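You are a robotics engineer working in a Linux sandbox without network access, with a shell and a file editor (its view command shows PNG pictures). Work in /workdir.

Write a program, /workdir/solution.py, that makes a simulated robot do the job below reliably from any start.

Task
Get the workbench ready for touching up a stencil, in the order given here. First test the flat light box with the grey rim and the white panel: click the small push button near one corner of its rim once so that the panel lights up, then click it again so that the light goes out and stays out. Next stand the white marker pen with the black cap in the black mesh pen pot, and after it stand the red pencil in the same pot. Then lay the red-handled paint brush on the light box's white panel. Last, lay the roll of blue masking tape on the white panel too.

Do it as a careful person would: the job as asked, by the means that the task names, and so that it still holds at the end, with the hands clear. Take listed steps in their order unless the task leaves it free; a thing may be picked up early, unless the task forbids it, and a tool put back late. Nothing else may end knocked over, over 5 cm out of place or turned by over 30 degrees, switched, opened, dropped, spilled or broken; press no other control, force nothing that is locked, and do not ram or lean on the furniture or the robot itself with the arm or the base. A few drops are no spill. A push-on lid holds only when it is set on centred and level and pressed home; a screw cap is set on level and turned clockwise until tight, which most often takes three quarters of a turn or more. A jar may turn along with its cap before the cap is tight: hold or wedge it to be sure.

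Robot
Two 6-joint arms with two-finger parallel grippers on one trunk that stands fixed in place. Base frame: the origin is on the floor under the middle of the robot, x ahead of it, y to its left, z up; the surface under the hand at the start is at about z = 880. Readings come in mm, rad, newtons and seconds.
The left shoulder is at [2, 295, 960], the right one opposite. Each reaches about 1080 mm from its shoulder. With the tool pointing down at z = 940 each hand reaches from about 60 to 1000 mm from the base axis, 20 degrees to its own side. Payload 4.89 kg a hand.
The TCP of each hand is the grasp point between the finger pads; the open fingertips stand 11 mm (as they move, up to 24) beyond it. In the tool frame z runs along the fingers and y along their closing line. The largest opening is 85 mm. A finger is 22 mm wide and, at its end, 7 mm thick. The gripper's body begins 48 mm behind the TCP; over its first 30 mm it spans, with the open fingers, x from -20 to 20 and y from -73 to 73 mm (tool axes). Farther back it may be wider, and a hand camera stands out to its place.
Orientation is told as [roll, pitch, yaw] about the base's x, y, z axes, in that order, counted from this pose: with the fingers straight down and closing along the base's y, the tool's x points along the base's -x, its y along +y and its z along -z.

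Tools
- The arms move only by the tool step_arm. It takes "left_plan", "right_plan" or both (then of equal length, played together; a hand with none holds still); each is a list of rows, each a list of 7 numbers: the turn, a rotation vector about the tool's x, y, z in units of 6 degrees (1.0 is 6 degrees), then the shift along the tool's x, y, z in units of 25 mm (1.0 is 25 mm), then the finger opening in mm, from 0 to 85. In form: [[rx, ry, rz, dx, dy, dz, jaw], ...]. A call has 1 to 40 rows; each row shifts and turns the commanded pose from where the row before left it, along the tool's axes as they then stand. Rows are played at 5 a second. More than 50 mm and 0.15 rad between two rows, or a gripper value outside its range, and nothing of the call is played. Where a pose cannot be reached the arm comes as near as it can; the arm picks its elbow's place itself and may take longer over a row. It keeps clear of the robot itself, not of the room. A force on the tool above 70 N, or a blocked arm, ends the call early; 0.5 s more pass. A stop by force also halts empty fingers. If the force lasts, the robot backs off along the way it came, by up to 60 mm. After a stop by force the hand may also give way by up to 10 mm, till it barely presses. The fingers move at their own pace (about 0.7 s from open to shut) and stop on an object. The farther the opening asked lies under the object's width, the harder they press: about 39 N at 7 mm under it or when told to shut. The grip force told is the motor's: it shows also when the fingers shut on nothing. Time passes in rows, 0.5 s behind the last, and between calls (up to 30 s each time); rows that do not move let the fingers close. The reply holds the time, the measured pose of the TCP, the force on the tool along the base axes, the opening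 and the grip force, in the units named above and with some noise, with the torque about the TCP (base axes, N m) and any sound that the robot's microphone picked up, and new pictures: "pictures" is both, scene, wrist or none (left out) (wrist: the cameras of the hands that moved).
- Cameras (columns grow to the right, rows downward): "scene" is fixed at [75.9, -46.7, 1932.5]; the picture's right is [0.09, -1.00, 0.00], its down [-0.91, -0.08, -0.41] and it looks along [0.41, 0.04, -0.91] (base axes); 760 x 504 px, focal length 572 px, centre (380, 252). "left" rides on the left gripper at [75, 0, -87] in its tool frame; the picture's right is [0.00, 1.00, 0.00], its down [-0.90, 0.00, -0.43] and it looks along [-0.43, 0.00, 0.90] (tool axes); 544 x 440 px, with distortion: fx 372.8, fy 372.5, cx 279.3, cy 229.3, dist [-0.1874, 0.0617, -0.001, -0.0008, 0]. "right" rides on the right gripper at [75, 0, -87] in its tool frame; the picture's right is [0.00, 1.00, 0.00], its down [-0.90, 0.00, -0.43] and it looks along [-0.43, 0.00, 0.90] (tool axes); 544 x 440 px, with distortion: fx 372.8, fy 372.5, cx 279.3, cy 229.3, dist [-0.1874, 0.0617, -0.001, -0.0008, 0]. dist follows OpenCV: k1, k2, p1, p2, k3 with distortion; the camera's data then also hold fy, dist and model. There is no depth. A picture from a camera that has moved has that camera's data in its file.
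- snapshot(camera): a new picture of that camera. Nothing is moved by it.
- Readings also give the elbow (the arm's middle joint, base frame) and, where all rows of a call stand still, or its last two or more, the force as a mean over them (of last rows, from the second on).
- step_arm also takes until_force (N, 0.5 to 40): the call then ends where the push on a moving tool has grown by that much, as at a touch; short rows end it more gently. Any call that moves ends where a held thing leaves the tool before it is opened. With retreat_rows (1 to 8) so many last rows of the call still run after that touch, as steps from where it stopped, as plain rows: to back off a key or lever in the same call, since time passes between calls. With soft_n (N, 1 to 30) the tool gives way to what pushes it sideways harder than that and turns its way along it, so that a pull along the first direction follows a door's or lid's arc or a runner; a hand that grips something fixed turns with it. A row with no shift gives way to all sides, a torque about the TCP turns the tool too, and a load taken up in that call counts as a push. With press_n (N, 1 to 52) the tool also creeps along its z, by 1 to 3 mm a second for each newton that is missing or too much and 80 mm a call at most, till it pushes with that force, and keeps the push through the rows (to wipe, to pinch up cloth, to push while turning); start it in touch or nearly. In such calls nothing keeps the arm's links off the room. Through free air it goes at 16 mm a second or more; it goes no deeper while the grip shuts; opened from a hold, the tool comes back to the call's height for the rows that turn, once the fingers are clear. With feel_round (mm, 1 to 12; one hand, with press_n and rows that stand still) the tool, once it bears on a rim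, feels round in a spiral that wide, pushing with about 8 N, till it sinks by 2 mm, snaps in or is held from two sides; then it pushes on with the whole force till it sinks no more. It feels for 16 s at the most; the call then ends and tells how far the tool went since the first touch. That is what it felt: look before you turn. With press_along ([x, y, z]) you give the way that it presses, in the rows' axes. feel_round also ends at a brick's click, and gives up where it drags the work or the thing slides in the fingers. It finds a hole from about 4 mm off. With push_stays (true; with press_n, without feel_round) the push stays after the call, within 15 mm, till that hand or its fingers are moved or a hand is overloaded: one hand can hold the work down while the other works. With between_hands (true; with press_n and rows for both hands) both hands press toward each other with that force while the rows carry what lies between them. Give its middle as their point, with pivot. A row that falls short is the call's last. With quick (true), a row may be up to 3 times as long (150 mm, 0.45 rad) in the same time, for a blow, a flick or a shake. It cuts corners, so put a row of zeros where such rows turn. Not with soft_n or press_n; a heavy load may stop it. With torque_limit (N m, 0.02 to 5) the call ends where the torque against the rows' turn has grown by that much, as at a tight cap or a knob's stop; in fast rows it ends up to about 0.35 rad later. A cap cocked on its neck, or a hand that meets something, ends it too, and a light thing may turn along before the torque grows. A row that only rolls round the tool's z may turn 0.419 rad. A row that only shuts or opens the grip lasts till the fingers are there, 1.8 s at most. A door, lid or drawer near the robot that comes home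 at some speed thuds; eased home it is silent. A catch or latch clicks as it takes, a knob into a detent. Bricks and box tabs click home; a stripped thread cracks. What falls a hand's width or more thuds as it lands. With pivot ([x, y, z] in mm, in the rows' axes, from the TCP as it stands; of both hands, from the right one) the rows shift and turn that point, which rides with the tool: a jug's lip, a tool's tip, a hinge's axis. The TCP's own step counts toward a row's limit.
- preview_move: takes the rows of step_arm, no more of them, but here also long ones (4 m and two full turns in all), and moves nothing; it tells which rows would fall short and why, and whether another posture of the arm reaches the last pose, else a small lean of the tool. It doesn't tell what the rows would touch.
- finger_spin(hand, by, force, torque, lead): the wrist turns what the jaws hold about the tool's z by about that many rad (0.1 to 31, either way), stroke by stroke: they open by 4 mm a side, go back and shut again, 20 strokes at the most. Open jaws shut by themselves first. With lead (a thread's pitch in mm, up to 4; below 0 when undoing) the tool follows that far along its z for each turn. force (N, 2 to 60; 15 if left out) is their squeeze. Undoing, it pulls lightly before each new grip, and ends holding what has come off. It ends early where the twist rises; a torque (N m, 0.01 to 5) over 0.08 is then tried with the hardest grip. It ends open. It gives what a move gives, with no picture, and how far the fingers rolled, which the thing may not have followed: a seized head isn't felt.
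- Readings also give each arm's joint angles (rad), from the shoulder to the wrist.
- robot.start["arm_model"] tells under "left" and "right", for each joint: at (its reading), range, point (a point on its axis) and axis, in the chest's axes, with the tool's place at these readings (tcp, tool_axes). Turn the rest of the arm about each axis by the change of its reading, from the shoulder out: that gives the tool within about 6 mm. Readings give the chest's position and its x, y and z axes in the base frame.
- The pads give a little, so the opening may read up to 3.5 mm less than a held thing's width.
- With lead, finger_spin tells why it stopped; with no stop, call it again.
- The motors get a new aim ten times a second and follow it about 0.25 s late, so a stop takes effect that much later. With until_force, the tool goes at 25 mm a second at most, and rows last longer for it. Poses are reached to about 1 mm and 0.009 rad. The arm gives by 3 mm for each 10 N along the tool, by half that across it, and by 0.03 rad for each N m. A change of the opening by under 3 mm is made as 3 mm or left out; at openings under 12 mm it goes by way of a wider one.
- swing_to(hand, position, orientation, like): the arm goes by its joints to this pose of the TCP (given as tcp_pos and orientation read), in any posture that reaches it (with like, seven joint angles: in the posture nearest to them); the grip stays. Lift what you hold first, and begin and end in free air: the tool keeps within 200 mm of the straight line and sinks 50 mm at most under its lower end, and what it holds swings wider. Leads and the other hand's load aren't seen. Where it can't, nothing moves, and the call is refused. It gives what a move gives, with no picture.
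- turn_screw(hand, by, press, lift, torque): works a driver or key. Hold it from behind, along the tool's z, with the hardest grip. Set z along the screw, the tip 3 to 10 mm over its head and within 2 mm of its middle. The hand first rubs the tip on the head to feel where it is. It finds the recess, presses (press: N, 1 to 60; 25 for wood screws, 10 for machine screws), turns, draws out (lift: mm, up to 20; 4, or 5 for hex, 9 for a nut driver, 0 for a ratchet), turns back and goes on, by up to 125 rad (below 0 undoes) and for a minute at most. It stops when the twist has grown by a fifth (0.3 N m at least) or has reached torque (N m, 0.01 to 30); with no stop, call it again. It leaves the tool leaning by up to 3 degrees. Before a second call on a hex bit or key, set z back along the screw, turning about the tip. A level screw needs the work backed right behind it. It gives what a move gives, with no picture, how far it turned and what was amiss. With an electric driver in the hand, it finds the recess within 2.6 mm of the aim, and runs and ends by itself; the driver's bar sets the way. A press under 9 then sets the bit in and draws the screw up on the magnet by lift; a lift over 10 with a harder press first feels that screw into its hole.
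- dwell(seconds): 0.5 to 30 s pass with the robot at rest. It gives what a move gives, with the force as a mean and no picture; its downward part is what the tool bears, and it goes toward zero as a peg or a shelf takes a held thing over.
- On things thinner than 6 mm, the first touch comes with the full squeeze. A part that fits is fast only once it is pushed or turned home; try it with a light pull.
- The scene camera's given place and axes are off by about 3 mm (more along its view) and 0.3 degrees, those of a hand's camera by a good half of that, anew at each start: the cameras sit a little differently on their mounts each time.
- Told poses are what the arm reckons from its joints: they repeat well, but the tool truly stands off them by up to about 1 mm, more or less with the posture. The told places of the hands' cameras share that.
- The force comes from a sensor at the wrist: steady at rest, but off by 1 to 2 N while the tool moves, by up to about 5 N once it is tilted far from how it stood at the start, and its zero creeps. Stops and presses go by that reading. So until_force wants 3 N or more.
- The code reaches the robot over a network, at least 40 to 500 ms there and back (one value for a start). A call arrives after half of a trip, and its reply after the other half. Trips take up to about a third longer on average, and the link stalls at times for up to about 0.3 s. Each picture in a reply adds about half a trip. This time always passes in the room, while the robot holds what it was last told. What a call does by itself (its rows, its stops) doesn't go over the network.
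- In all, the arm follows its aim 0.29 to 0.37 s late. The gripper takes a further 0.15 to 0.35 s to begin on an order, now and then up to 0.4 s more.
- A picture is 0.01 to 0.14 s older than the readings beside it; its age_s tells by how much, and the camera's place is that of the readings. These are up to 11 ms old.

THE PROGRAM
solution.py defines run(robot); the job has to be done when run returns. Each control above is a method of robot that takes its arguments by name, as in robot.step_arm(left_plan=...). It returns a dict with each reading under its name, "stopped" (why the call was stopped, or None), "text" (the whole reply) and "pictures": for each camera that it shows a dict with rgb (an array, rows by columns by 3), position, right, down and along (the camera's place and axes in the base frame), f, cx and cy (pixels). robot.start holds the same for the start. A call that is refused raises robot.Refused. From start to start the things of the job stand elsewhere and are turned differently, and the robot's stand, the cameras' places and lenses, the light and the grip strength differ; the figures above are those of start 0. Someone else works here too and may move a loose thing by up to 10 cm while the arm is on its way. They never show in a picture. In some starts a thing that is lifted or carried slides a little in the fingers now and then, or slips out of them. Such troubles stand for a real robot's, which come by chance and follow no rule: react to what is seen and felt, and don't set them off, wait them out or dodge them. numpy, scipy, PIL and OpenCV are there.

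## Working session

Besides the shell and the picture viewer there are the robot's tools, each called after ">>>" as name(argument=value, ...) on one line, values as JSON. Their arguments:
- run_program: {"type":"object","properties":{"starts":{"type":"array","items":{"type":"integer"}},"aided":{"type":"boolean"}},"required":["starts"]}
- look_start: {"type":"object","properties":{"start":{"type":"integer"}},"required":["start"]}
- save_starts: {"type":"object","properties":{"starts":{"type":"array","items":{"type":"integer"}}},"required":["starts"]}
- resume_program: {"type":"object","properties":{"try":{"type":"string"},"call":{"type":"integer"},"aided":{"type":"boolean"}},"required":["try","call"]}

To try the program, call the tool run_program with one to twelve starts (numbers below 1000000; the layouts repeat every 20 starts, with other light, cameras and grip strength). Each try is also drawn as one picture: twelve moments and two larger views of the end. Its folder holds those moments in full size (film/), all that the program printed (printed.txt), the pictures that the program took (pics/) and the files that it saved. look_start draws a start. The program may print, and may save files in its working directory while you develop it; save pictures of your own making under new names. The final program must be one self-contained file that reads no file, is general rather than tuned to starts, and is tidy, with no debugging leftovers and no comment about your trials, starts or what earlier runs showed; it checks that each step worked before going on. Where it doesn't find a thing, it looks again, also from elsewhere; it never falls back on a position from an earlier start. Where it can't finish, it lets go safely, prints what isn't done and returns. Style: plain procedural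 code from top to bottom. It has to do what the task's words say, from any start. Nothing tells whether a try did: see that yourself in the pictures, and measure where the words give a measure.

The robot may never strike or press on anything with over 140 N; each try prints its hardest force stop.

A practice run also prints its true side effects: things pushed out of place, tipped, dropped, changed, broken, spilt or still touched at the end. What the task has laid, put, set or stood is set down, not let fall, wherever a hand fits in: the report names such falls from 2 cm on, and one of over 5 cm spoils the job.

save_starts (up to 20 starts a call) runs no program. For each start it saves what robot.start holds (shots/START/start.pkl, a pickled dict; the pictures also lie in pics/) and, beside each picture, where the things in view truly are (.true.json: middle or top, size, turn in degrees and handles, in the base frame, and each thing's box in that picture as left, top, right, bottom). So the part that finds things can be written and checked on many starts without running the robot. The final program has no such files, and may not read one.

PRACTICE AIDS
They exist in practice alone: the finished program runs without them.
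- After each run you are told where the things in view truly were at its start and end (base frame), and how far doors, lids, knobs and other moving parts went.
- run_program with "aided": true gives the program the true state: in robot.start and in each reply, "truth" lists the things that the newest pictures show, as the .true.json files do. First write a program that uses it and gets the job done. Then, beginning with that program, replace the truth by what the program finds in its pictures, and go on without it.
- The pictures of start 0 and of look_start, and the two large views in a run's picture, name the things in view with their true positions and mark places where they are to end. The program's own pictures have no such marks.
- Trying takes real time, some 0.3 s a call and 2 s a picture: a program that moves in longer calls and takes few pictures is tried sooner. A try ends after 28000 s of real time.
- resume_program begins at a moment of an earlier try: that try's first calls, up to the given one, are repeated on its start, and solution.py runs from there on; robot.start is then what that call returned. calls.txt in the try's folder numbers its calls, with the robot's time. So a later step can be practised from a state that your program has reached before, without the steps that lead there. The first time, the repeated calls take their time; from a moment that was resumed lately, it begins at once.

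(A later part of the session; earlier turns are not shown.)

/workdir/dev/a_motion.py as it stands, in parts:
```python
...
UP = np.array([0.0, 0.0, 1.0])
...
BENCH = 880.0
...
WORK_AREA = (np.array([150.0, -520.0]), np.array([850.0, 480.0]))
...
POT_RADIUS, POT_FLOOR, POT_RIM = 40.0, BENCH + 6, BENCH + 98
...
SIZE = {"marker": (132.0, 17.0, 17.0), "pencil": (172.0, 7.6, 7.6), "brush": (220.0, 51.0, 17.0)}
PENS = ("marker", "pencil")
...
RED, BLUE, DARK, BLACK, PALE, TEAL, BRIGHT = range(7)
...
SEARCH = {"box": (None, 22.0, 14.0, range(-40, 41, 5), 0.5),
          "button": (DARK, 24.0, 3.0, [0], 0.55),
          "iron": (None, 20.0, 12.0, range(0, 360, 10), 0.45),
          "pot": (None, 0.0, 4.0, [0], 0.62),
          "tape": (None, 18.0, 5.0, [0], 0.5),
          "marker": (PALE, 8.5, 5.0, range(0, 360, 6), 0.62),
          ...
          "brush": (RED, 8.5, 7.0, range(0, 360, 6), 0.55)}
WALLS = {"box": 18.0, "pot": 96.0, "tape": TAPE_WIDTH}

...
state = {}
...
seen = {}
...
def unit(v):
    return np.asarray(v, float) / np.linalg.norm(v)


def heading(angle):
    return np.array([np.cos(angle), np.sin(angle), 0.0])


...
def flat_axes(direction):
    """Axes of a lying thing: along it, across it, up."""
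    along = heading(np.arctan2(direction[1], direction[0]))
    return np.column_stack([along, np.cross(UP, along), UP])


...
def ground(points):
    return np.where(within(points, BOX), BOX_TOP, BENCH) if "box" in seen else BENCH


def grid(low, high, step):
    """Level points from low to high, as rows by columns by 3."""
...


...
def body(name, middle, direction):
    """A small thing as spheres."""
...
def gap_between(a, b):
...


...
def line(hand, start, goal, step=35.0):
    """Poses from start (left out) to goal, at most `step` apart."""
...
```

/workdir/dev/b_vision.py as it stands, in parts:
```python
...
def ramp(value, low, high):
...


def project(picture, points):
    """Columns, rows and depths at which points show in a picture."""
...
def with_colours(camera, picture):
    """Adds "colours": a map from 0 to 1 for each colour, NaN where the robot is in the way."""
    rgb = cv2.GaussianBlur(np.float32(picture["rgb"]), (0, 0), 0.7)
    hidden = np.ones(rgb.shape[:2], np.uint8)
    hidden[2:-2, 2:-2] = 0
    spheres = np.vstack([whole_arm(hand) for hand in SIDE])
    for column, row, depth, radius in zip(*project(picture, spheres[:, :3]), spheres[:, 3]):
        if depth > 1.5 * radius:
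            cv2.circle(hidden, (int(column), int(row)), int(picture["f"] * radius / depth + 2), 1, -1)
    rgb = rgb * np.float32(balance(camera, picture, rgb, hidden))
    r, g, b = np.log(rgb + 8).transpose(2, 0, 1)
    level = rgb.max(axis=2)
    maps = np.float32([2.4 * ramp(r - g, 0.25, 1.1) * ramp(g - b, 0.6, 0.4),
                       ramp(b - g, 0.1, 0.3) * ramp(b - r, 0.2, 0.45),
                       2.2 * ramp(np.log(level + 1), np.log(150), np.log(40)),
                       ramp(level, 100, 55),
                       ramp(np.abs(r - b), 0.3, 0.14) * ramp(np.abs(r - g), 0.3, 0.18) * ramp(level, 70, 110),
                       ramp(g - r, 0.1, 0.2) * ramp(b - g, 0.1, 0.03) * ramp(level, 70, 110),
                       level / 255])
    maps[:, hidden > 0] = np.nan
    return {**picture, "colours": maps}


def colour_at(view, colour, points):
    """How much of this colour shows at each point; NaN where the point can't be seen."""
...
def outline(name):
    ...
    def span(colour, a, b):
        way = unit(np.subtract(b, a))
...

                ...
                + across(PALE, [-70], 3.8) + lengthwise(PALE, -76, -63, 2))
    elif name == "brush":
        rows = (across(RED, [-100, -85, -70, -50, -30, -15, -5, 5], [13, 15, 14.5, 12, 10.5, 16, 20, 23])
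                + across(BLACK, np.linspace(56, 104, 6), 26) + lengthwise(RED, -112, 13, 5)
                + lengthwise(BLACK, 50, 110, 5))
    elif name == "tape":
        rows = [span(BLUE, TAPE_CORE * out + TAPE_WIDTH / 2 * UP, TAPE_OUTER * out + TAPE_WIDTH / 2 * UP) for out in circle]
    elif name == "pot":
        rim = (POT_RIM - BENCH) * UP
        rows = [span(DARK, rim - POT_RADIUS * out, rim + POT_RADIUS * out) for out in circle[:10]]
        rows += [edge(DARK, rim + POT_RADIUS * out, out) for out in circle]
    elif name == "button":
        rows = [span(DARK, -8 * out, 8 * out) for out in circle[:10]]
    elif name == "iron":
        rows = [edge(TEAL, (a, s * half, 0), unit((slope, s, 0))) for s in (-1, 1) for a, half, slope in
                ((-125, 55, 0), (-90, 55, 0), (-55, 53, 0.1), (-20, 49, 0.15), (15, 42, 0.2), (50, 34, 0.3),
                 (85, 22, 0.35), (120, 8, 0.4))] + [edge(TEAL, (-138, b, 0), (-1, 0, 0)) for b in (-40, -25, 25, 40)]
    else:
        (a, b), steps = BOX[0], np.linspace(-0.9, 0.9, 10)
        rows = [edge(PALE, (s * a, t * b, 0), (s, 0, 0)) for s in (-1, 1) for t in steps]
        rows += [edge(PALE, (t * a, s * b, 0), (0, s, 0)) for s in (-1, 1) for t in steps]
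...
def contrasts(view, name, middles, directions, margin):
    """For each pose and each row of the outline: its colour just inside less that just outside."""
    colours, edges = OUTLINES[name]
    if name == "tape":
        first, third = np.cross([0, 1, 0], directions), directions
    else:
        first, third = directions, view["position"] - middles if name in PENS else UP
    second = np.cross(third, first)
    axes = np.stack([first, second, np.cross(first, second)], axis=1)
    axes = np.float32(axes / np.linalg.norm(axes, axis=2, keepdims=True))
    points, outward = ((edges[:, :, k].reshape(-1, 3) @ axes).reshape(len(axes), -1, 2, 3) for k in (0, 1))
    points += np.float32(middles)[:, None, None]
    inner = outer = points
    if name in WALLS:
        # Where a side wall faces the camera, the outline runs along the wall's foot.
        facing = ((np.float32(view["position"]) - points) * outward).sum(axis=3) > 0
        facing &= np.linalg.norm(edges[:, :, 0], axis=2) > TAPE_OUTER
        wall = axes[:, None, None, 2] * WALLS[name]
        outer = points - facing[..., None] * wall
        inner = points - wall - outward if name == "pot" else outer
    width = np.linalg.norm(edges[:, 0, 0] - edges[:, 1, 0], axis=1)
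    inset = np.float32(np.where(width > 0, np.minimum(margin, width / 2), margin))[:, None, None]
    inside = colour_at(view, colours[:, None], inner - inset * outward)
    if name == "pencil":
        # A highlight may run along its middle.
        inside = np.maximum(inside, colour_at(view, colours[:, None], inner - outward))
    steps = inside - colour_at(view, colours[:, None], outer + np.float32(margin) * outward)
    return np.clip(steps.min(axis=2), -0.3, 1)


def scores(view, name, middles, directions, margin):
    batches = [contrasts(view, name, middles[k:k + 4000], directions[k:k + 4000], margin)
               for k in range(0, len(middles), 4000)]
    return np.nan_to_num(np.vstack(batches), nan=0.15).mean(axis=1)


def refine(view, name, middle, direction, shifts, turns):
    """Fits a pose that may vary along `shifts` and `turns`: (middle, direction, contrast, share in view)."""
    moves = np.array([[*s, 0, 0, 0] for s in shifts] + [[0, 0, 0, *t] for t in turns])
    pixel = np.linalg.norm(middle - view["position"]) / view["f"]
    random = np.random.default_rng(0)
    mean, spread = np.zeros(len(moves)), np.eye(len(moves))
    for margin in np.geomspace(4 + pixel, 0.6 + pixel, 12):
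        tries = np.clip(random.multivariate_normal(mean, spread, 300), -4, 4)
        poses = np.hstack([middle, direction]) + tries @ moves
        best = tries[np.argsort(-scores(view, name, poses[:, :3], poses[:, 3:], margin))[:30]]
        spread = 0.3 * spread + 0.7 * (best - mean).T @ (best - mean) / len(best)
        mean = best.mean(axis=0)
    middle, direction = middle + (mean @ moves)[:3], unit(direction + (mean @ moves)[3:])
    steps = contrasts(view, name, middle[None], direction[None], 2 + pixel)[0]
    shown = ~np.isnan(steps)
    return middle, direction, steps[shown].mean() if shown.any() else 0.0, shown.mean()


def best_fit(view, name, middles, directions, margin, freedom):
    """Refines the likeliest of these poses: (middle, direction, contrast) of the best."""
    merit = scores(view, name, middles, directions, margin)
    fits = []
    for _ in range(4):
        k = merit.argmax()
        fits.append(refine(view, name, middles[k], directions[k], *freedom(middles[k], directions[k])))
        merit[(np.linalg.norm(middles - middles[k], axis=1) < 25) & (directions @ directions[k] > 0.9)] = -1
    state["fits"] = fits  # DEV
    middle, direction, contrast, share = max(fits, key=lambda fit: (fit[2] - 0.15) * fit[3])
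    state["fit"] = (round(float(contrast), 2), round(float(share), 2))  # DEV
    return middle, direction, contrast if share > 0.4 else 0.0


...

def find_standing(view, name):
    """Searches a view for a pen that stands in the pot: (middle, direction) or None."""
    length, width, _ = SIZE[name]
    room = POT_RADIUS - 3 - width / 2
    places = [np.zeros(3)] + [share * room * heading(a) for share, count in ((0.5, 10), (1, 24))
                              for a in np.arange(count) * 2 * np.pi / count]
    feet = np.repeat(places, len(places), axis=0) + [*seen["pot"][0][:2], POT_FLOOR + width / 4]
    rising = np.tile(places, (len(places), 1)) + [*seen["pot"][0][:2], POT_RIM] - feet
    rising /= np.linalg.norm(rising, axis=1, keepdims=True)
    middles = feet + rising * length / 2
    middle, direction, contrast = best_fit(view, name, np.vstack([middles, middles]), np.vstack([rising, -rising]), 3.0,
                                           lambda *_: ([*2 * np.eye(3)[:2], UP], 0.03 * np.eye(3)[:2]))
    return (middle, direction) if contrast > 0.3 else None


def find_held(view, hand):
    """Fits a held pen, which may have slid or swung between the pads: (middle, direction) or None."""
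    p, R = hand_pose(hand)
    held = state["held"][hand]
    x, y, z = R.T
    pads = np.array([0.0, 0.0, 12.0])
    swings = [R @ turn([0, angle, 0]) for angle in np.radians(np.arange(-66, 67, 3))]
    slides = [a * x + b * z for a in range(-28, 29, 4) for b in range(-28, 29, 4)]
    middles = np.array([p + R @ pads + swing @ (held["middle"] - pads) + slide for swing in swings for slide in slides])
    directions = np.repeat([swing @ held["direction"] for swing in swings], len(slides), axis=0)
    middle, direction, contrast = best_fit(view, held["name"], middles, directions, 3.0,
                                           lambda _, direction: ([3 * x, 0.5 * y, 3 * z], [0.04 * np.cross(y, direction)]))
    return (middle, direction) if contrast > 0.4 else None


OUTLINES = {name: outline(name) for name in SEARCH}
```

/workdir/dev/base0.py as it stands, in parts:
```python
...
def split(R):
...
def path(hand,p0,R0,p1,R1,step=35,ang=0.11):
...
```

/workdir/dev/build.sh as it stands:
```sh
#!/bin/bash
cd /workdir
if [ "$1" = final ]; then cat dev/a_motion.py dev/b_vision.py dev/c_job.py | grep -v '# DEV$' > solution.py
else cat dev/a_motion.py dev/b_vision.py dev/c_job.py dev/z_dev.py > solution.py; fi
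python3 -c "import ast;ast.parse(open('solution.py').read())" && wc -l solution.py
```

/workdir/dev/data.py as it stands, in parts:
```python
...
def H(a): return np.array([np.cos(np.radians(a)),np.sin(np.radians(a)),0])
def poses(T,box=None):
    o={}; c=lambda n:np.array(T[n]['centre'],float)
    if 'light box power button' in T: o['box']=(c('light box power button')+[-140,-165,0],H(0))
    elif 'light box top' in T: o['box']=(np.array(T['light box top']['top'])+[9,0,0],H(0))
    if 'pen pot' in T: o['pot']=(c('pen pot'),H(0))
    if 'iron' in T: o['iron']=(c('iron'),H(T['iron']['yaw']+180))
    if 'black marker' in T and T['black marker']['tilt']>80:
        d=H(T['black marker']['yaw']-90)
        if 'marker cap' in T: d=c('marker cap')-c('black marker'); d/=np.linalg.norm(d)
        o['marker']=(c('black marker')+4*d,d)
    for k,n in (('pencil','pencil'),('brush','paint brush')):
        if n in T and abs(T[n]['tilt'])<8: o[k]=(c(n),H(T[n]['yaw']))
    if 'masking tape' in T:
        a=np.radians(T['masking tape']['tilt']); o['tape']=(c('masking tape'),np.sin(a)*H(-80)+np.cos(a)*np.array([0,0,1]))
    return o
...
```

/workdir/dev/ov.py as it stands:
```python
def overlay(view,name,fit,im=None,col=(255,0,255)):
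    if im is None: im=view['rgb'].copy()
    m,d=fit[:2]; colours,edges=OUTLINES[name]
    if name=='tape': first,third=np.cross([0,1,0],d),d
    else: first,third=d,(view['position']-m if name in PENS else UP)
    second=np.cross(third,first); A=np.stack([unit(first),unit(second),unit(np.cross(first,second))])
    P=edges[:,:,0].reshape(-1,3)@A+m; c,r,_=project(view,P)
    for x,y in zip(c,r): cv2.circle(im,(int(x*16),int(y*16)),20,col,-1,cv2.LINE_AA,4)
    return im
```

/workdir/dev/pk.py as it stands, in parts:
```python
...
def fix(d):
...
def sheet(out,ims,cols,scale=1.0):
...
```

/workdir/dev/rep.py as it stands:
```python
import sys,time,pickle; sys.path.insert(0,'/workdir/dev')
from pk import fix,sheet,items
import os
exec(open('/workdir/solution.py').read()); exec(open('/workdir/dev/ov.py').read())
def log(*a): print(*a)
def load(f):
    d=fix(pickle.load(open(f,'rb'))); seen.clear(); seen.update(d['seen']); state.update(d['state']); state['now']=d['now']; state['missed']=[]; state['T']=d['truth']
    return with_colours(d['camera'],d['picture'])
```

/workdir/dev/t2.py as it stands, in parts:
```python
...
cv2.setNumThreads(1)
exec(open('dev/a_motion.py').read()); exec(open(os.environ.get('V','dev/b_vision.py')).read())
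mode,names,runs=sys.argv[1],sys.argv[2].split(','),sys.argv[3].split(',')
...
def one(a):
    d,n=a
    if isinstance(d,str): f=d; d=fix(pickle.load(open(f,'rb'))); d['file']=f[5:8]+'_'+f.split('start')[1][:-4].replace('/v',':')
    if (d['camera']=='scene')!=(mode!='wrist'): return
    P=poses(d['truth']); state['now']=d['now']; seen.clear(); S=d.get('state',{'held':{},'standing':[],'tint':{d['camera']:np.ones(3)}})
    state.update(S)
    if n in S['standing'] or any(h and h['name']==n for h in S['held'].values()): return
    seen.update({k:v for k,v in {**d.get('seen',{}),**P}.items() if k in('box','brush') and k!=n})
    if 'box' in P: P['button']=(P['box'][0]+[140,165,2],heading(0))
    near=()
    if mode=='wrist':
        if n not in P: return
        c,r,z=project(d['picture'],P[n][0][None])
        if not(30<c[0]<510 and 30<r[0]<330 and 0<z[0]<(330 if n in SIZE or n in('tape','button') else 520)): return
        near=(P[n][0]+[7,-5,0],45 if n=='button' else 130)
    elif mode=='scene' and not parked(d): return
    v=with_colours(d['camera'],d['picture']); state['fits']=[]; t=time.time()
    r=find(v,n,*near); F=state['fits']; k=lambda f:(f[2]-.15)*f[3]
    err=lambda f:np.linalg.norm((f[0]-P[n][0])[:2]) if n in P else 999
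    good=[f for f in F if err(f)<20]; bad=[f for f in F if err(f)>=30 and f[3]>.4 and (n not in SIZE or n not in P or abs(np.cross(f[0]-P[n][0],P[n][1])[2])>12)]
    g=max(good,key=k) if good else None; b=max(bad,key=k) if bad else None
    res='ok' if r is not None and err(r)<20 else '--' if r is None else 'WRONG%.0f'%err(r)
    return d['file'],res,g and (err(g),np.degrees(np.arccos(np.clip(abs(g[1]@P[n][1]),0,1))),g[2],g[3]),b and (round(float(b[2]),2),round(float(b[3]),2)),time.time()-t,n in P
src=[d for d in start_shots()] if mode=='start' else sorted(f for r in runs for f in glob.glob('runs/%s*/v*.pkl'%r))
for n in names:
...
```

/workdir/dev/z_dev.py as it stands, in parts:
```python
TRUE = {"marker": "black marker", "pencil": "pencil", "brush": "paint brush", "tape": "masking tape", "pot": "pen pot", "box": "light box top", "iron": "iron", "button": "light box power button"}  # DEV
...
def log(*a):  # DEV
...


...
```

View /workdir/tmp_sheet.png

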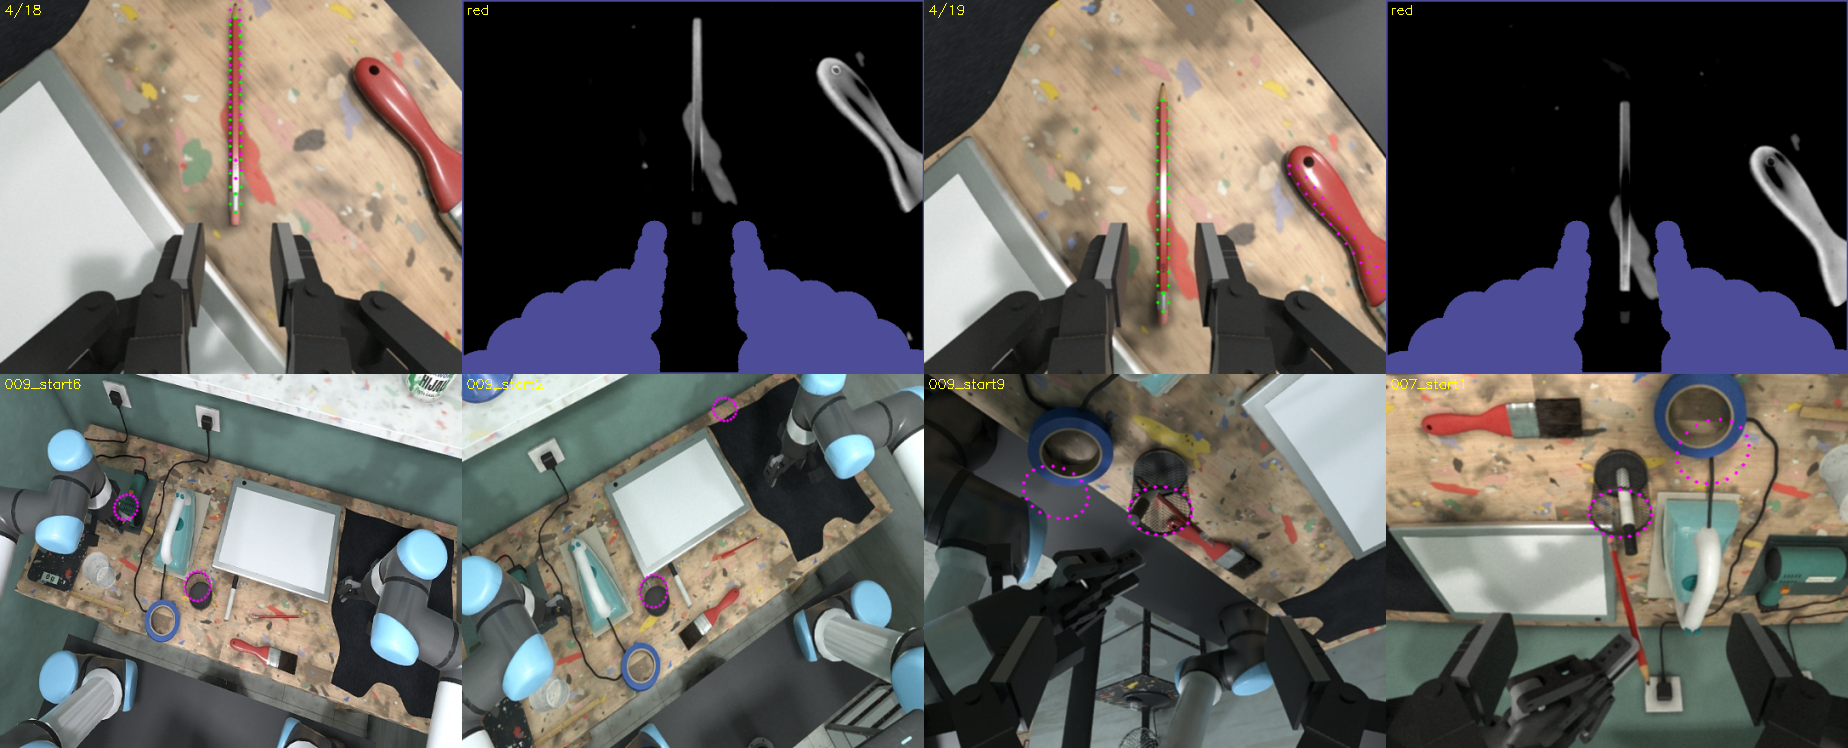

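```bash
cd /workdir && python3 - <<'EOF'
def sub(f,a,b):
    s=open(f).read(); assert s.count(a)==1,(f,a,s.count(a)); open(f,'w').write(s.replace(a,b))
f='dev/b_vision.py'
sub(f,'2.2 * ramp(np.log(level + 1), np.log(150), np.log(40)),','2.2 * ramp(np.log(level + 1), np.log(150), np.log(40)) * ramp(np.abs(r - b), 0.55, 0.2),')
s=open(f).read()
a=s.index('def best_fit('); b=s.index('def find_standing(')
s=s[:a]+'''def merit(fit):
    return (fit[2] - UNSEEN) * fit[3]


def best_fit(view, name, middles, directions, margin, freedom):
    """Refines the likeliest of these poses, and gives the best fit."""
    score = scores(view, name, middles, directions, margin)
    fits = []
    for _ in range(4):
        k = score.argmax()
        fits.append(refine(view, name, middles[k], directions[k], *freedom(middles[k], directions[k])))
        score[(np.linalg.norm(middles - middles[k], axis=1) < 25) & (directions @ directions[k] > 0.9)] = -1
    state["fits"] = fits  # DEV
    return max(fits, key=merit)


def accept(fit, least):
    """The pose (middle, direction) of a fit that shows well enough, else None."""
    state["fit"] = (round(float(fit[2]), 2), round(float(fit[3]), 2))  # DEV
    return fit[:2] if fit[2] > least and fit[3] > 0.35 else None


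def find(view, name, near=None, reach=0.0):
    """Searches a view for a resting thing, on all the bench or near a point: (middle, direction) or None."""
    colour, height, cell, angles, least = SEARCH[name]
    places = grid(*(WORK_AREA if near is None else (near[:2] - reach, near[:2] + reach)), cell)
    places[..., 2] = height + (BENCH if name in ("box", "button") else ground(places))
    if colour is None:
        places = places.reshape(-1, 3)
    else:
        shade = np.nan_to_num(colour_at(view, colour, places))
        places = places[shade - cv2.blur(shade, (15, 15)) > 0.2]
    state["fit"] = None  # DEV
    if not len(places):
        return None
    middles = np.repeat(places, len(angles), axis=0)
    directions = np.tile([UP] if name == "tape" else [heading(a) for a in np.radians(angles)], (len(places), 1))
    if name == "pencil":
        # Glare may hide its middle, so it is sought from two other points.
        middles, directions = np.vstack([middles - 30 * directions, middles + 30 * directions]), np.vstack([directions] * 2)

    def freedom(middle, direction, spread=cell):
        ray = middle - view["position"]
        if name == "tape" and np.linalg.norm(ray) < 500:
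            return [*spread * np.eye(3)[:2], 6 * unit(ray)], 0.12 * np.eye(3)[:2]
        along, across, _ = flat_axes(direction).T
        return [spread * along, spread * across], [0.04 * across] if len(angles) > 1 else []

    fit = best_fit(view, name, middles, directions, cell, freedom)
    if name in seen:
        # A thing is taken to be where it was unless another place fits clearly better.
        kept = refine(view, name, *seen[name], *freedom(*seen[name], 3.5))
        state["fits"].append(kept)  # DEV
        if merit(kept) > merit(fit) - 0.1 and accept(kept, 0.8 * least):
            return kept[:2]
    if name == "pencil" and "brush" in seen and gap_between(body(name, *fit[:2]), body("brush", *seen["brush"])) < -7:
        return None
    return accept(fit, least)


'''+s[b:]
open(f,'w').write(s)
sub(f,'np.nan_to_num(np.vstack(batches), nan=0.15)','np.nan_to_num(np.vstack(batches), nan=UNSEEN)')
sub(f,'''    middle, direction, contrast = best_fit(view, name, np.vstack([middles, middles]), np.vstack([rising, -rising]), 3.0,
                                           lambda *_: ([*2 * np.eye(3)[:2], UP], 0.03 * np.eye(3)[:2]))
    return (middle, direction) if contrast > 0.3 else None
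''','''    return accept(best_fit(view, name, np.vstack([middles, middles]), np.vstack([rising, -rising]), 3.0,
                           lambda *_: ([*2 * np.eye(3)[:2], UP], 0.03 * np.eye(3)[:2])), 0.3)
''')
sub(f,'''    middle, direction, contrast = best_fit(view, held["name"], middles, directions, 3.0,
                                           lambda _, direction: ([3 * x, 0.5 * y, 3 * z], [0.04 * np.cross(y, direction)]))
    return (middle, direction) if contrast > 0.4 else None
''','''    return accept(best_fit(view, held["name"], middles, directions, 3.0,
                           lambda _, direction: ([3 * x, 0.5 * y, 3 * z], [0.04 * np.cross(y, direction)])), 0.4)
''')
sub('dev/a_motion.py','WALLS = {','# What a part of an outline counts for where it is hidden or outside the picture.\nUNSEEN = 0.15\nWALLS = {')
sub('dev/t2.py',"    near=()\n","    near=()\n    if os.environ.get('PRIOR') and n in P and n!='button': seen[n]=(np.array([*(P[n][0]+[6,-5,0])[:2],P[n][0][2] if n in SIZE or n=='tape' else SEARCH[n][1]+880]),P[n][1])\n")
EOF
PRIOR=1 python3 dev/t2.py wrist pot,pencil 007,009 | cut -c1-420;  python3 dev/t2.py scene pot,pencil 007,009; python3 dev/t2.py start pot,pencil x
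```

```text
== pot N 97 t0.2 err [2.4 4.3 6.7] ang [0. 0.] contrast [0.64 0.71 0.79 0.87]
   bad 007_1:006 --(0.94 0.27); 009_11:006 --(0.97 0.27); 009_2:006 --(0.87 0.30); 009_4:006 --(0.87 0.30); 009_6:006 --(0.99 0.27); 009_6:034 --(1.00 0.30); 009_9:012 --(1.00 0.30); 009_9:038 --(0.94 0.30);
   worst [('009_12:014', 6.7), ('009_4:006', 6.5), ('009_6:034', 6.1)] false [('009_9:028', 0.86, 0.6), ('009_12:020', 0.76, 0.6), ('009_12:021', 0.61, 0.53), ('009_12:019', 0.6, 0.57)]
== pencil N 40 t0.9 err [1.1 2.8 4. ] ang [0.4 1.3] contrast [0.59 0.59 0.63 0.77]
   bad 
   worst [('009_9:006', 4.0), ('009_11:014', 3.0), ('009_6:006', 3.0)] false [('009_6:014', 0.89, 0.53), ('009_4:029', 0.7, 0.63), ('009_4:028', 0.69, 0.63), ('009_4:034', 0.68, 0.63)]
== pot N 56 t0.7 err [4.1 6.8 7.3] ang [0. 0.] contrast [0.67 0.72 0.78 0.85]
   bad 
   worst [('009_4:005', 7.3), ('009_4:001', 7.1), ('009_6:012', 7.0)] false [('009_4:012', 0.64, 1.0), ('009_4:017', 0.64, 1.0), ('009_4:023', 0.64, 1.0), ('009_4:001', 0.63, 1.0)]
== pencil N 31 t1.8 err [4.3 6.3 9.4] ang [0.4 0.9] contrast [0.87 0.88 0.9  0.93]
   bad 
   worst [('009_9:005', 9.4), ('009_9:021', 9.3), ('009_9:001', 9.2)] false []
== pot N 20 t0.7 err [ 4.3  6.2 14.6] ang [0. 0.] contrast [0.75 0.75 0.91 0.98]
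   bad 
   worst [('shot17s', 14.6), ('shot4s', 7.6), ('shot2s', 6.1)] false [('shot13s', 0.63, 1.0), ('shot5s', 0.62, 0.53), ('shot14s', 0.61, 0.93), ('shot0s', 0.58, 1.0)]
== pencil N 20 t1.6 err [ 4.3  9.1 10.4] ang [0.4 1. ] contrast [0.61 0.81 0.91 0.95]
   bad 
   worst [('shot17s', 10.4), ('shot19s', 9.9), ('shot9s', 9.0)] false []
```

```bash
cd /workdir && dev/build.sh > /dev/null && cat > /tmp/o.py <<'EOF'
exec(open('/workdir/dev/rep.py').read())
from data import poses
ims=[]
np.set_printoptions(linewidth=220)
for r,n in (('009_start4',12),('009_start2',1),('009_start6',12),('009_start9',28)):
    v=load('runs/%s/v%03d.pkl'%(r,n)); P=poses(state['T']); seen.pop('pot',0); find(v,'pot',*(() if v['f']>400 else (P['pot'][0],130)))
    for f in sorted(state['fits'],key=lambda f:-merit(f))[:2]:
        im=overlay(v,'pot',f); c,rr,_=project(v,f[0][None]+50*UP); c,rr=int(c[0]),int(rr[0]); k=50 if v['f']>400 else 100
        im=cv2.copyMakeBorder(im,k,k,k,k,0)[rr:rr+2*k,c:c+2*k]
        ims.append(('%s %.2f %.2f'%(r,f[2],f[3]),cv2.resize(im,(300,300),interpolation=cv2.INTER_CUBIC)))
sheet('tmp_sheet.png',ims,4,1)
EOF
python3 /tmp/o.py
```

```text
(no output)
```

View /workdir/tmp_sheet.png

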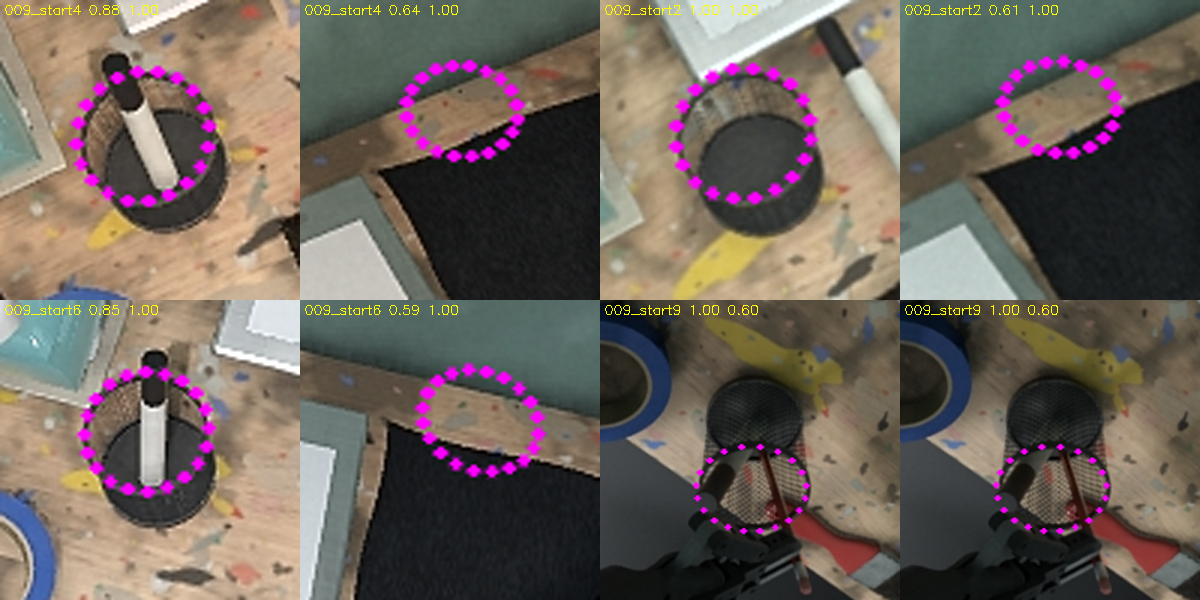

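```bash
cd /workdir && python3 - <<'EOF'
def sub(f,a,b):
    s=open(f).read(); assert s.count(a)==1,(f,a,s.count(a)); open(f,'w').write(s.replace(a,b))
f='dev/b_vision.py'
sub(f,'''    elif name == "button":
''','''    elif name == "rim":
        rim = (POT_RIM - BENCH - 2) * UP
        rows = [span(DARK, rim + (POT_RADIUS - 3) * out, rim + (POT_RADIUS + 1) * out) for out in circle]
    elif name == "button":
''')
sub(f,'''    steps = inside - colour_at(view, colours[:, None], outer + np.float32(margin) * outward)
    return np.clip(steps.min(axis=2), -0.3, 1)
''','''    steps = inside - colour_at(view, colours[:, None], outer + np.float32(margin) * outward)
    steps = np.clip(steps.min(axis=2), -0.3, 1)
    if name == "pot":
        # Its thin rim shows only against a light ground.
        return np.hstack([steps, np.clip(2 * contrasts(view, "rim", middles, directions, margin), 0, 1)])
    return steps
''')
sub(f,'for name in SEARCH}','for name in (*SEARCH, "rim")}')
sub('dev/a_motion.py','"pot": (None, 0.0, 4.0, [0], 0.62)','"pot": (None, 0.0, 4.0, [0], 0.55)')
EOF
PRIOR=1 python3 dev/t2.py wrist pot 007,009 | cut -c1-420;  python3 dev/t2.py scene pot 007,009; python3 dev/t2.py start pot x
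```

```text
== pot N 97 t0.3 err [2.  4.  5.5] ang [0. 0.] contrast [0.61 0.65 0.72 0.77]
   bad 007_1:006 --(0.80 0.30); 009_11:006 --(0.78 0.28); 009_4:006 --(0.68 0.26); 009_6:006 --(0.69 0.24); 009_6:034 --(0.74 0.30); 009_9:012 --(0.85 0.26); 009_9:038 --(0.69 0.24);
   worst [('009_12:011', 5.5), ('007_1:006', 5.2), ('009_9:038', 5.0)] false [('009_12:020', 0.51, 0.52), ('009_9:028', 0.49, 0.64), ('009_12:019', 0.37, 0.58), ('009_12:021', 0.37, 0.56)]
== pot N 56 t1.0 err [3.8 7.  7.7] ang [0. 0.] contrast [0.46 0.49 0.53 0.6 ]
   bad 007_1:023 --(0.52 1.00); 007_1:029 --(0.53 1.00); 007_1:036 --(0.53 1.00); 007_18:012 --(0.50 1.00); 007_18:016 --(0.50 1.00); 007_18:025 --(0.46 1.00); 007_18:031 --(0.46 1.00); 007_18:038 --(0.47 1.00); 009_9:021 --(0.53 1.00); 009_9:030 --(0.50 1.00); 009_9:037 --(0.51 1.00); 009_9:045 --(0.52 1.00);
   worst [('009_9:021', 7.7), ('009_9:037', 7.4), ('009_9:045', 7.3)] false [('009_6:038', 0.57, 0.52), ('009_6:005', 0.54, 0.62), ('007_18:005', 0.4, 1.0), ('007_18:031', 0.4, 1.0)]
== pot N 20 t1.0 err [ 4.3  6.3 11.5] ang [0. 0.] contrast [0.47 0.55 0.62 0.69]
   bad shot15s --(0.47 1.00);
   worst [('shot17s', 11.5), ('shot9s', 6.5), ('shot4s', 6.2)] false [('shot0s', 0.43, 1.0), ('shot2s', 0.42, 0.52), ('shot13s', 0.42, 1.0), ('shot1s', 0.41, 0.88)]
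```

```bash
cd /workdir && python3 - <<'EOF'
def sub(f,a,b):
    s=open(f).read(); assert s.count(a)==1,(f,a,s.count(a)); open(f,'w').write(s.replace(a,b))
f='dev/b_vision.py'
sub(f,'''        rim = (POT_RIM - BENCH - 2) * UP
        rows = [span(DARK, rim + (POT_RADIUS - 3) * out, rim + (POT_RADIUS + 1) * out) for out in circle]
''','''        rim = (POT_RIM - BENCH) * UP
        rows = [[DARK, *rim + POT_RADIUS * out, *out, *rim + POT_RADIUS * out - 3 * UP, *out] for out in circle]
''')
sub('dev/a_motion.py','"pot": (None, 0.0, 4.0, [0], 0.55)','"pot": (None, 0.0, 4.0, [0], 0.58)')
EOF
PRIOR=1 python3 dev/t2.py wrist pot 007,009 | cut -c1-420;  python3 dev/t2.py scene pot 007,009; python3 dev/t2.py start pot x
```

```text
== pot N 97 t0.3 err [2.  4.4 6.2] ang [0. 0.] contrast [0.6  0.63 0.69 0.76]
   bad 007_1:006 --(0.66 0.30); 009_11:006 --(0.61 0.26); 009_4:006 --(0.69 0.28); 009_6:006 --(0.61 0.24); 009_6:034 --(0.62 0.32); 009_9:012 --(0.94 0.32); 009_9:038 --(0.77 0.22);
   worst [('007_1:006', 6.2), ('009_12:014', 6.2), ('009_6:034', 6.1)] false [('009_12:020', 0.8, 0.42), ('009_9:028', 0.48, 0.64), ('009_6:041', 0.41, 1.0), ('009_12:015', 0.4, 0.56)]
== pot N 56 t0.9 err [4.2 6.2 6.6] ang [0. 0.] contrast [0.57 0.6  0.67 0.7 ]
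   bad 007_18:025 --(0.57 1.00); 007_18:031 --(0.58 1.00);
   worst [('009_9:001', 6.6), ('009_9:005', 6.5), ('009_4:005', 6.5)] false [('007_1:001', 0.52, 1.0), ('007_1:005', 0.52, 1.0), ('007_1:012', 0.52, 1.0), ('007_1:023', 0.52, 1.0)]
== pot N 20 t1.1 err [ 4.2  6.1 12.1] ang [0. 0.] contrast [0.69 0.73 0.77 0.81]
   bad 
   worst [('shot17s', 12.1), ('shot9s', 6.3), ('shot6s', 6.1)] false [('shot1s', 0.53, 1.0), ('shot2s', 0.52, 0.52), ('shot11s', 0.5, 1.0), ('shot12s', 0.47, 1.0)]
```

```bash
cd /workdir && python3 - <<'EOF'
def sub(f,a,b):
    s=open(f).read(); assert s.count(a)==1,(f,a,s.count(a)); open(f,'w').write(s.replace(a,b))
f='dev/b_vision.py'
sub('dev/a_motion.py','"pot": (None, 0.0, 4.0, [0], 0.58)','"pot": (None, 0.0, 4.0, [0], 0.56)')
sub(f,'''def find_standing(view, name):
    """Searches a view for a pen that stands in the pot: (middle, direction) or None."""''','''def find_standing(view, name, pot):
    """Searches a view for a pen that stands in the pot at this point: (middle, direction) or None."""''')
s=open(f).read().replace('[*seen["pot"][0][:2], POT_FLOOR + width / 4]','[*pot[:2], POT_FLOOR + width / 4]').replace('[*seen["pot"][0][:2], POT_RIM] - feet','[*pot[:2], POT_RIM] - feet'); open(f,'w').write(s)
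EOF
cat > dev/t3.py <<'EOF'
"""t3.py scene|wrist runs: standing pens"""
import sys,time,glob; sys.path.insert(0,'dev')
from data import *
from multiprocessing import Pool
cv2.setNumThreads(1)
exec(open('dev/a_motion.py').read()); exec(open('dev/b_vision.py').read())
mode,runs=sys.argv[1],sys.argv[2].split(',')
def one(f):
    d=fix(pickle.load(open(f,'rb'))); tag=f[5:8]+'_'+f.split('start')[1][:-4].replace('/v',':'); T=d['truth']
    if (d['camera']=='scene')!=(mode=='scene') or 'pen pot' not in T: return []
    state['now']=d['now']; state.update(d['state']); seen.clear(); seen.update(d['seen']); c=np.array(T['pen pot']['centre']); seen['pot']=(np.array([*c[:2],880.]),heading(0))
    if mode=='wrist':
        cc,r,z=project(d['picture'],c[None])
        if not(80<cc[0]<460 and 60<r[0]<280 and 0<z[0]<520): return []
    v=with_colours(d['camera'],d['picture']); pot=find(v,'pot',c,30); out=[]
    if not pot or state['fit'][1]<0.85: return []
    for n,tn in (('marker','black marker'),('pencil','pencil')):
        if any(h and h['name']==n for h in state['held'].values()): continue
        t=T.get(tn); inside=bool(t) and np.linalg.norm((t['centre']-c)[:2])<35
        if not inside and n in state['standing']: continue
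        find_standing(v,n,pot[0]); fit=max(state['fits'],key=merit); e=None
        if inside:
            L=SIZE[n][0]; m=np.array(t['centre']); a=np.radians(t['tilt'] if n=='marker' else 90-abs(t['tilt']))
            top=fit[0]+fit[1]*np.sign(fit[1][2])*L/2-pot[0]*[1,1,0]; foot=fit[0]-fit[1]*np.sign(fit[1][2])*L/2-pot[0]*[1,1,0]; E=[]
            for s in (1,-1):
                dd=s*np.sin(a)*H(t['yaw'])+np.cos(a)*UP; mm=m+(4*dd if n=='marker' else 0)-c*[1,1,0]
                E.append((np.linalg.norm(mm+dd*L/2-top),np.linalg.norm(mm-dd*L/2-foot)))
            e=min(E)
        out.append((n,inside,tag,float(fit[2]),e))
    return out
with Pool(2) as pool: R=sum(pool.map(one,sorted(f for r in runs for f in glob.glob('runs/%s*/v*.pkl'%r)),4),[])
for n in PENS:
    A=[r for r in R if r[0]==n and r[1]]; B=[r for r in R if r[0]==n and not r[1]]; E=np.array([r[4] for r in A])
    print('==',n,len(A),'contrast',np.percentile([r[3] for r in A],[0,10,25,50]).round(2),'top',np.percentile(E[:,0],[50,90,100]).round(),'foot',np.percentile(E[:,1],[50,90,100]).round())
    print('   worst',[(r[2],round(r[3],2),round(r[4][0]),round(r[4][1])) for r in sorted(A,key=lambda r:-sum(r[4]))[:4]],'faint',[(r[2],round(r[3],2)) for r in sorted(A,key=lambda r:r[3])[:3]])
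    print('   absent',len(B),[(r[2],round(r[3],2)) for r in sorted(B,key=lambda r:-r[3])[:4]])
EOF
python3 dev/t3.py scene 007,009; python3 dev/t3.py wrist 007,009
```

```text
== marker 47 contrast [0.4  0.47 0.56 0.65] top [ 8. 25. 26.] foot [ 8. 33. 35.]
   worst [('009_2:033', 0.71, 25, 35), ('009_2:041', 0.7, 23, 35), ('009_2:032', 0.71, 23, 35), ('009_2:027', 0.7, 23, 35)] faint [('009_9:021', 0.4), ('009_9:045', 0.44), ('009_9:035', 0.44)]
   absent 16 [('009_2:005', 0.19), ('009_6:005', 0.17), ('009_2:001', 0.16), ('009_6:001', 0.16)]
== pencil 32 contrast [0.77 0.79 0.81 0.84] top [28. 41. 56.] foot [11. 44. 87.]
   worst [('009_2:032', 0.77, 56, 87), ('009_2:033', 0.83, 41, 59), ('009_2:041', 0.83, 40, 59), ('009_6:020', 0.81, 31, 43)] faint [('009_2:032', 0.77), ('009_11:033', 0.78), ('009_11:025', 0.78)]
   absent 31 [('009_2:012', 0.17), ('009_4:020', 0.15), ('009_4:012', 0.15), ('009_4:026', 0.15)]
== marker 46 contrast [0.21 0.35 0.49 0.68] top [ 9. 26. 39.] foot [15. 35. 53.]
   worst [('009_12:049', 0.78, 36, 53), ('009_12:046', 0.78, 39, 45), ('009_2:019', 0.45, 31, 37), ('009_9:018', 0.32, 27, 40)] faint [('009_9:019', 0.21), ('009_9:025', 0.31), ('009_9:018', 0.32)]
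   absent 0 []
== pencil 20 contrast [0.32 0.74 0.78 0.82] top [20. 36. 56.] foot [23. 39. 44.]
   worst [('009_9:029', 0.76, 56, 39), ('009_9:047', 0.95, 36, 38), ('009_9:046', 0.95, 35, 38), ('009_11:036', 0.79, 25, 44)] faint [('009_12:049', 0.32), ('009_12:046', 0.73), ('009_6:039', 0.74)]
   absent 28 [('009_9:019', 0.44), ('009_9:014', 0.43), ('009_9:018', 0.42), ('009_9:020', 0.41)]
```

```bash
cd /workdir && python3 - <<'EOF'
def sub(f,a,b):
    s=open(f).read(); assert s.count(a)==1,(f,a,s.count(a)); open(f,'w').write(s.replace(a,b))
f='dev/b_vision.py'
sub(f,'''def scores(view, name, middles, directions, margin):
''','''def scores(view, name, middles, directions, margin):
    """How well each pose explains the view; a pen counts by the length that it shows."""
''')
sub(f,'''    return np.nan_to_num(np.vstack(batches), nan=UNSEEN).mean(axis=1)
''','''    score = np.nan_to_num(np.vstack(batches) - 0.2).mean(axis=1)
    if name in PENS:
        rays = middles - view["position"]
        score *= np.linalg.norm(np.cross(rays, directions), axis=1) / np.linalg.norm(rays, axis=1)
    return score
''')
sub(f,'(middle, direction, contrast, share in view)."""','(middle, direction, contrast, share in view, score)."""')
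sub(f,'''    return middle, direction, steps[shown].mean() if shown.any() else 0.0, shown.mean()
''','''    return (middle, direction, steps[shown].mean() if shown.any() else 0.0, shown.mean(),
            scores(view, name, middle[None], direction[None], 2 + pixel)[0])
''')
sub(f,'''def merit(fit):
    return (fit[2] - UNSEEN) * fit[3]


''','')
sub(f,'return max(fits, key=merit)','return max(fits, key=lambda fit: fit[4])')
sub(f,'if merit(kept) > merit(fit) - 0.1 and','if kept[4] > fit[4] - 0.1 and')
sub(f,'''    inner = outer = points
''','''    inner = outer = points
    if name in PENS:
        # A pen's ends are crossed as the camera sees them, however steeply it stands.
        ray = np.float32(third / np.linalg.norm(third, axis=1, keepdims=True))[:, None, None]
        outward -= ray * (outward * ray).sum(axis=3, keepdims=True)
        outward /= np.linalg.norm(outward, axis=3, keepdims=True)
''')
sub('dev/a_motion.py','# What a part of an outline counts for where it is hidden or outside the picture.\nUNSEEN = 0.15\n','')
s=open('dev/t3.py').read().replace('key=merit','key=lambda f:f[4]'); open('dev/t3.py','w').write(s)
s=open('dev/t2.py').read().replace("k=lambda f:(f[2]-.15)*f[3]","k=lambda f:f[4]"); open('dev/t2.py','w').write(s)
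EOF
python3 dev/t3.py scene 007,009; python3 dev/t3.py wrist 007,009
```

```text
== marker 47 contrast [0.29 0.44 0.57 0.62] top [10. 16. 31.] foot [14. 22. 35.]
   worst [('009_11:033', 0.59, 18, 35), ('009_11:012', 0.7, 22, 27), ('009_9:030', 0.37, 31, 10), ('009_9:035', 0.37, 31, 10)] faint [('009_9:037', 0.29), ('009_9:030', 0.37), ('009_9:021', 0.37)]
   absent 16 [('009_11:005', 0.01), ('007_18:005', -0.0), ('009_6:001', -0.0), ('007_18:001', -0.01)]
== pencil 32 contrast [0.81 0.85 0.88 0.9 ] top [ 8. 20. 43.] foot [ 6. 12. 31.]
   worst [('007_1:029', 0.81, 43, 31), ('007_1:023', 0.81, 43, 31), ('007_1:036', 0.85, 29, 25), ('009_12:044', 0.89, 19, 12)] faint [('007_1:023', 0.81), ('007_1:029', 0.81), ('009_11:025', 0.84)]
   absent 31 [('009_6:012', 0.03), ('007_18:016', 0.01), ('009_12:001', 0.01), ('009_11:005', 0.01)]
== marker 46 contrast [0.22 0.33 0.44 0.58] top [11. 27. 32.] foot [17. 37. 46.]
   worst [('009_9:018', 0.36, 27, 42), ('009_2:019', 0.44, 31, 38), ('007_18:020', 0.43, 29, 38), ('007_18:024', 0.36, 32, 33)] faint [('009_9:019', 0.22), ('007_18:011', 0.31), ('009_9:025', 0.31)]
   absent 0 []
== pencil 20 contrast [0.33 0.67 0.81 0.87] top [ 7. 27. 29.] foot [ 7. 26. 36.]
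   worst [('007_1:022', 0.82, 27, 26), ('009_9:029', 0.77, 15, 36), ('007_1:038', 0.87, 29, 21), ('007_1:037', 0.86, 29, 20)] faint [('009_12:049', 0.33), ('009_12:046', 0.5), ('009_6:019', 0.69)]
   absent 28 [('009_9:019', 0.44), ('009_11:011', 0.23), ('009_11:009', 0.22), ('009_6:011', 0.21)]
```

```bash
cd /workdir && dev/build.sh > /dev/null && cat > /tmp/o.py <<'EOF'
exec(open('/workdir/dev/rep.py').read())
from data import poses,H
ims=[]
for r,n,name in (('009_start11',33,'marker'),('009_start11',12,'marker'),('009_start9',30,'marker'),('009_start2',33,'marker'),('007_start1',29,'pencil'),('009_start12',44,'pencil'),('009_start6',20,'pencil'),('009_start9',21,'marker')):
    v=load('runs/%s/v%03d.pkl'%(r,n)); T=state['T']; c=np.array(T['pen pot']['centre']); pot=find(v,'pot',c,30); find_standing(v,name,pot[0]); f=max(state['fits'],key=lambda f:f[4])
    cc,rr,_=project(v,pot[0][None]+60*UP); cc,rr=int(cc[0]),int(rr[0]); k=50
    im=cv2.resize(v['rgb'][rr-k:rr+k,cc-k:cc+k],(400,400),interpolation=cv2.INTER_CUBIC)
    def seg(m,d,col):
        L=SIZE[name][0]; a,b,_=project(v,np.array([m-d*L/2,m+d*L/2])); q=[(int((x-cc+k+.5)*4),int((y-rr+k+.5)*4)) for x,y in zip(a,b)]; cv2.line(im,*q,col,1); cv2.circle(im,q[1],4,col,1)
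    seg(*f[:2],(255,0,255)); t=T[TRUE[name]]; a=np.radians(t['tilt'] if name=='marker' else 90-abs(t['tilt'])); m=t['centre']-c*[1,1,0]+pot[0]*[1,1,0]
    dd=max((s*np.sin(a)*H(t['yaw'])+np.cos(a)*UP for s in (1,-1)),key=lambda d:d@f[1]*np.sign(f[1][2])); seg(m+4*dd*(name=='marker'),dd,(0,255,0))
    ims.append(('%s %d %.2f tilt %.0f/%.0f'%(r,n,f[2],np.degrees(np.arccos(abs(f[1][2]))),np.degrees(a)),im))
sheet('tmp_sheet.png',ims,4,1)
EOF
python3 /tmp/o.py
```

```text
(no output)
```

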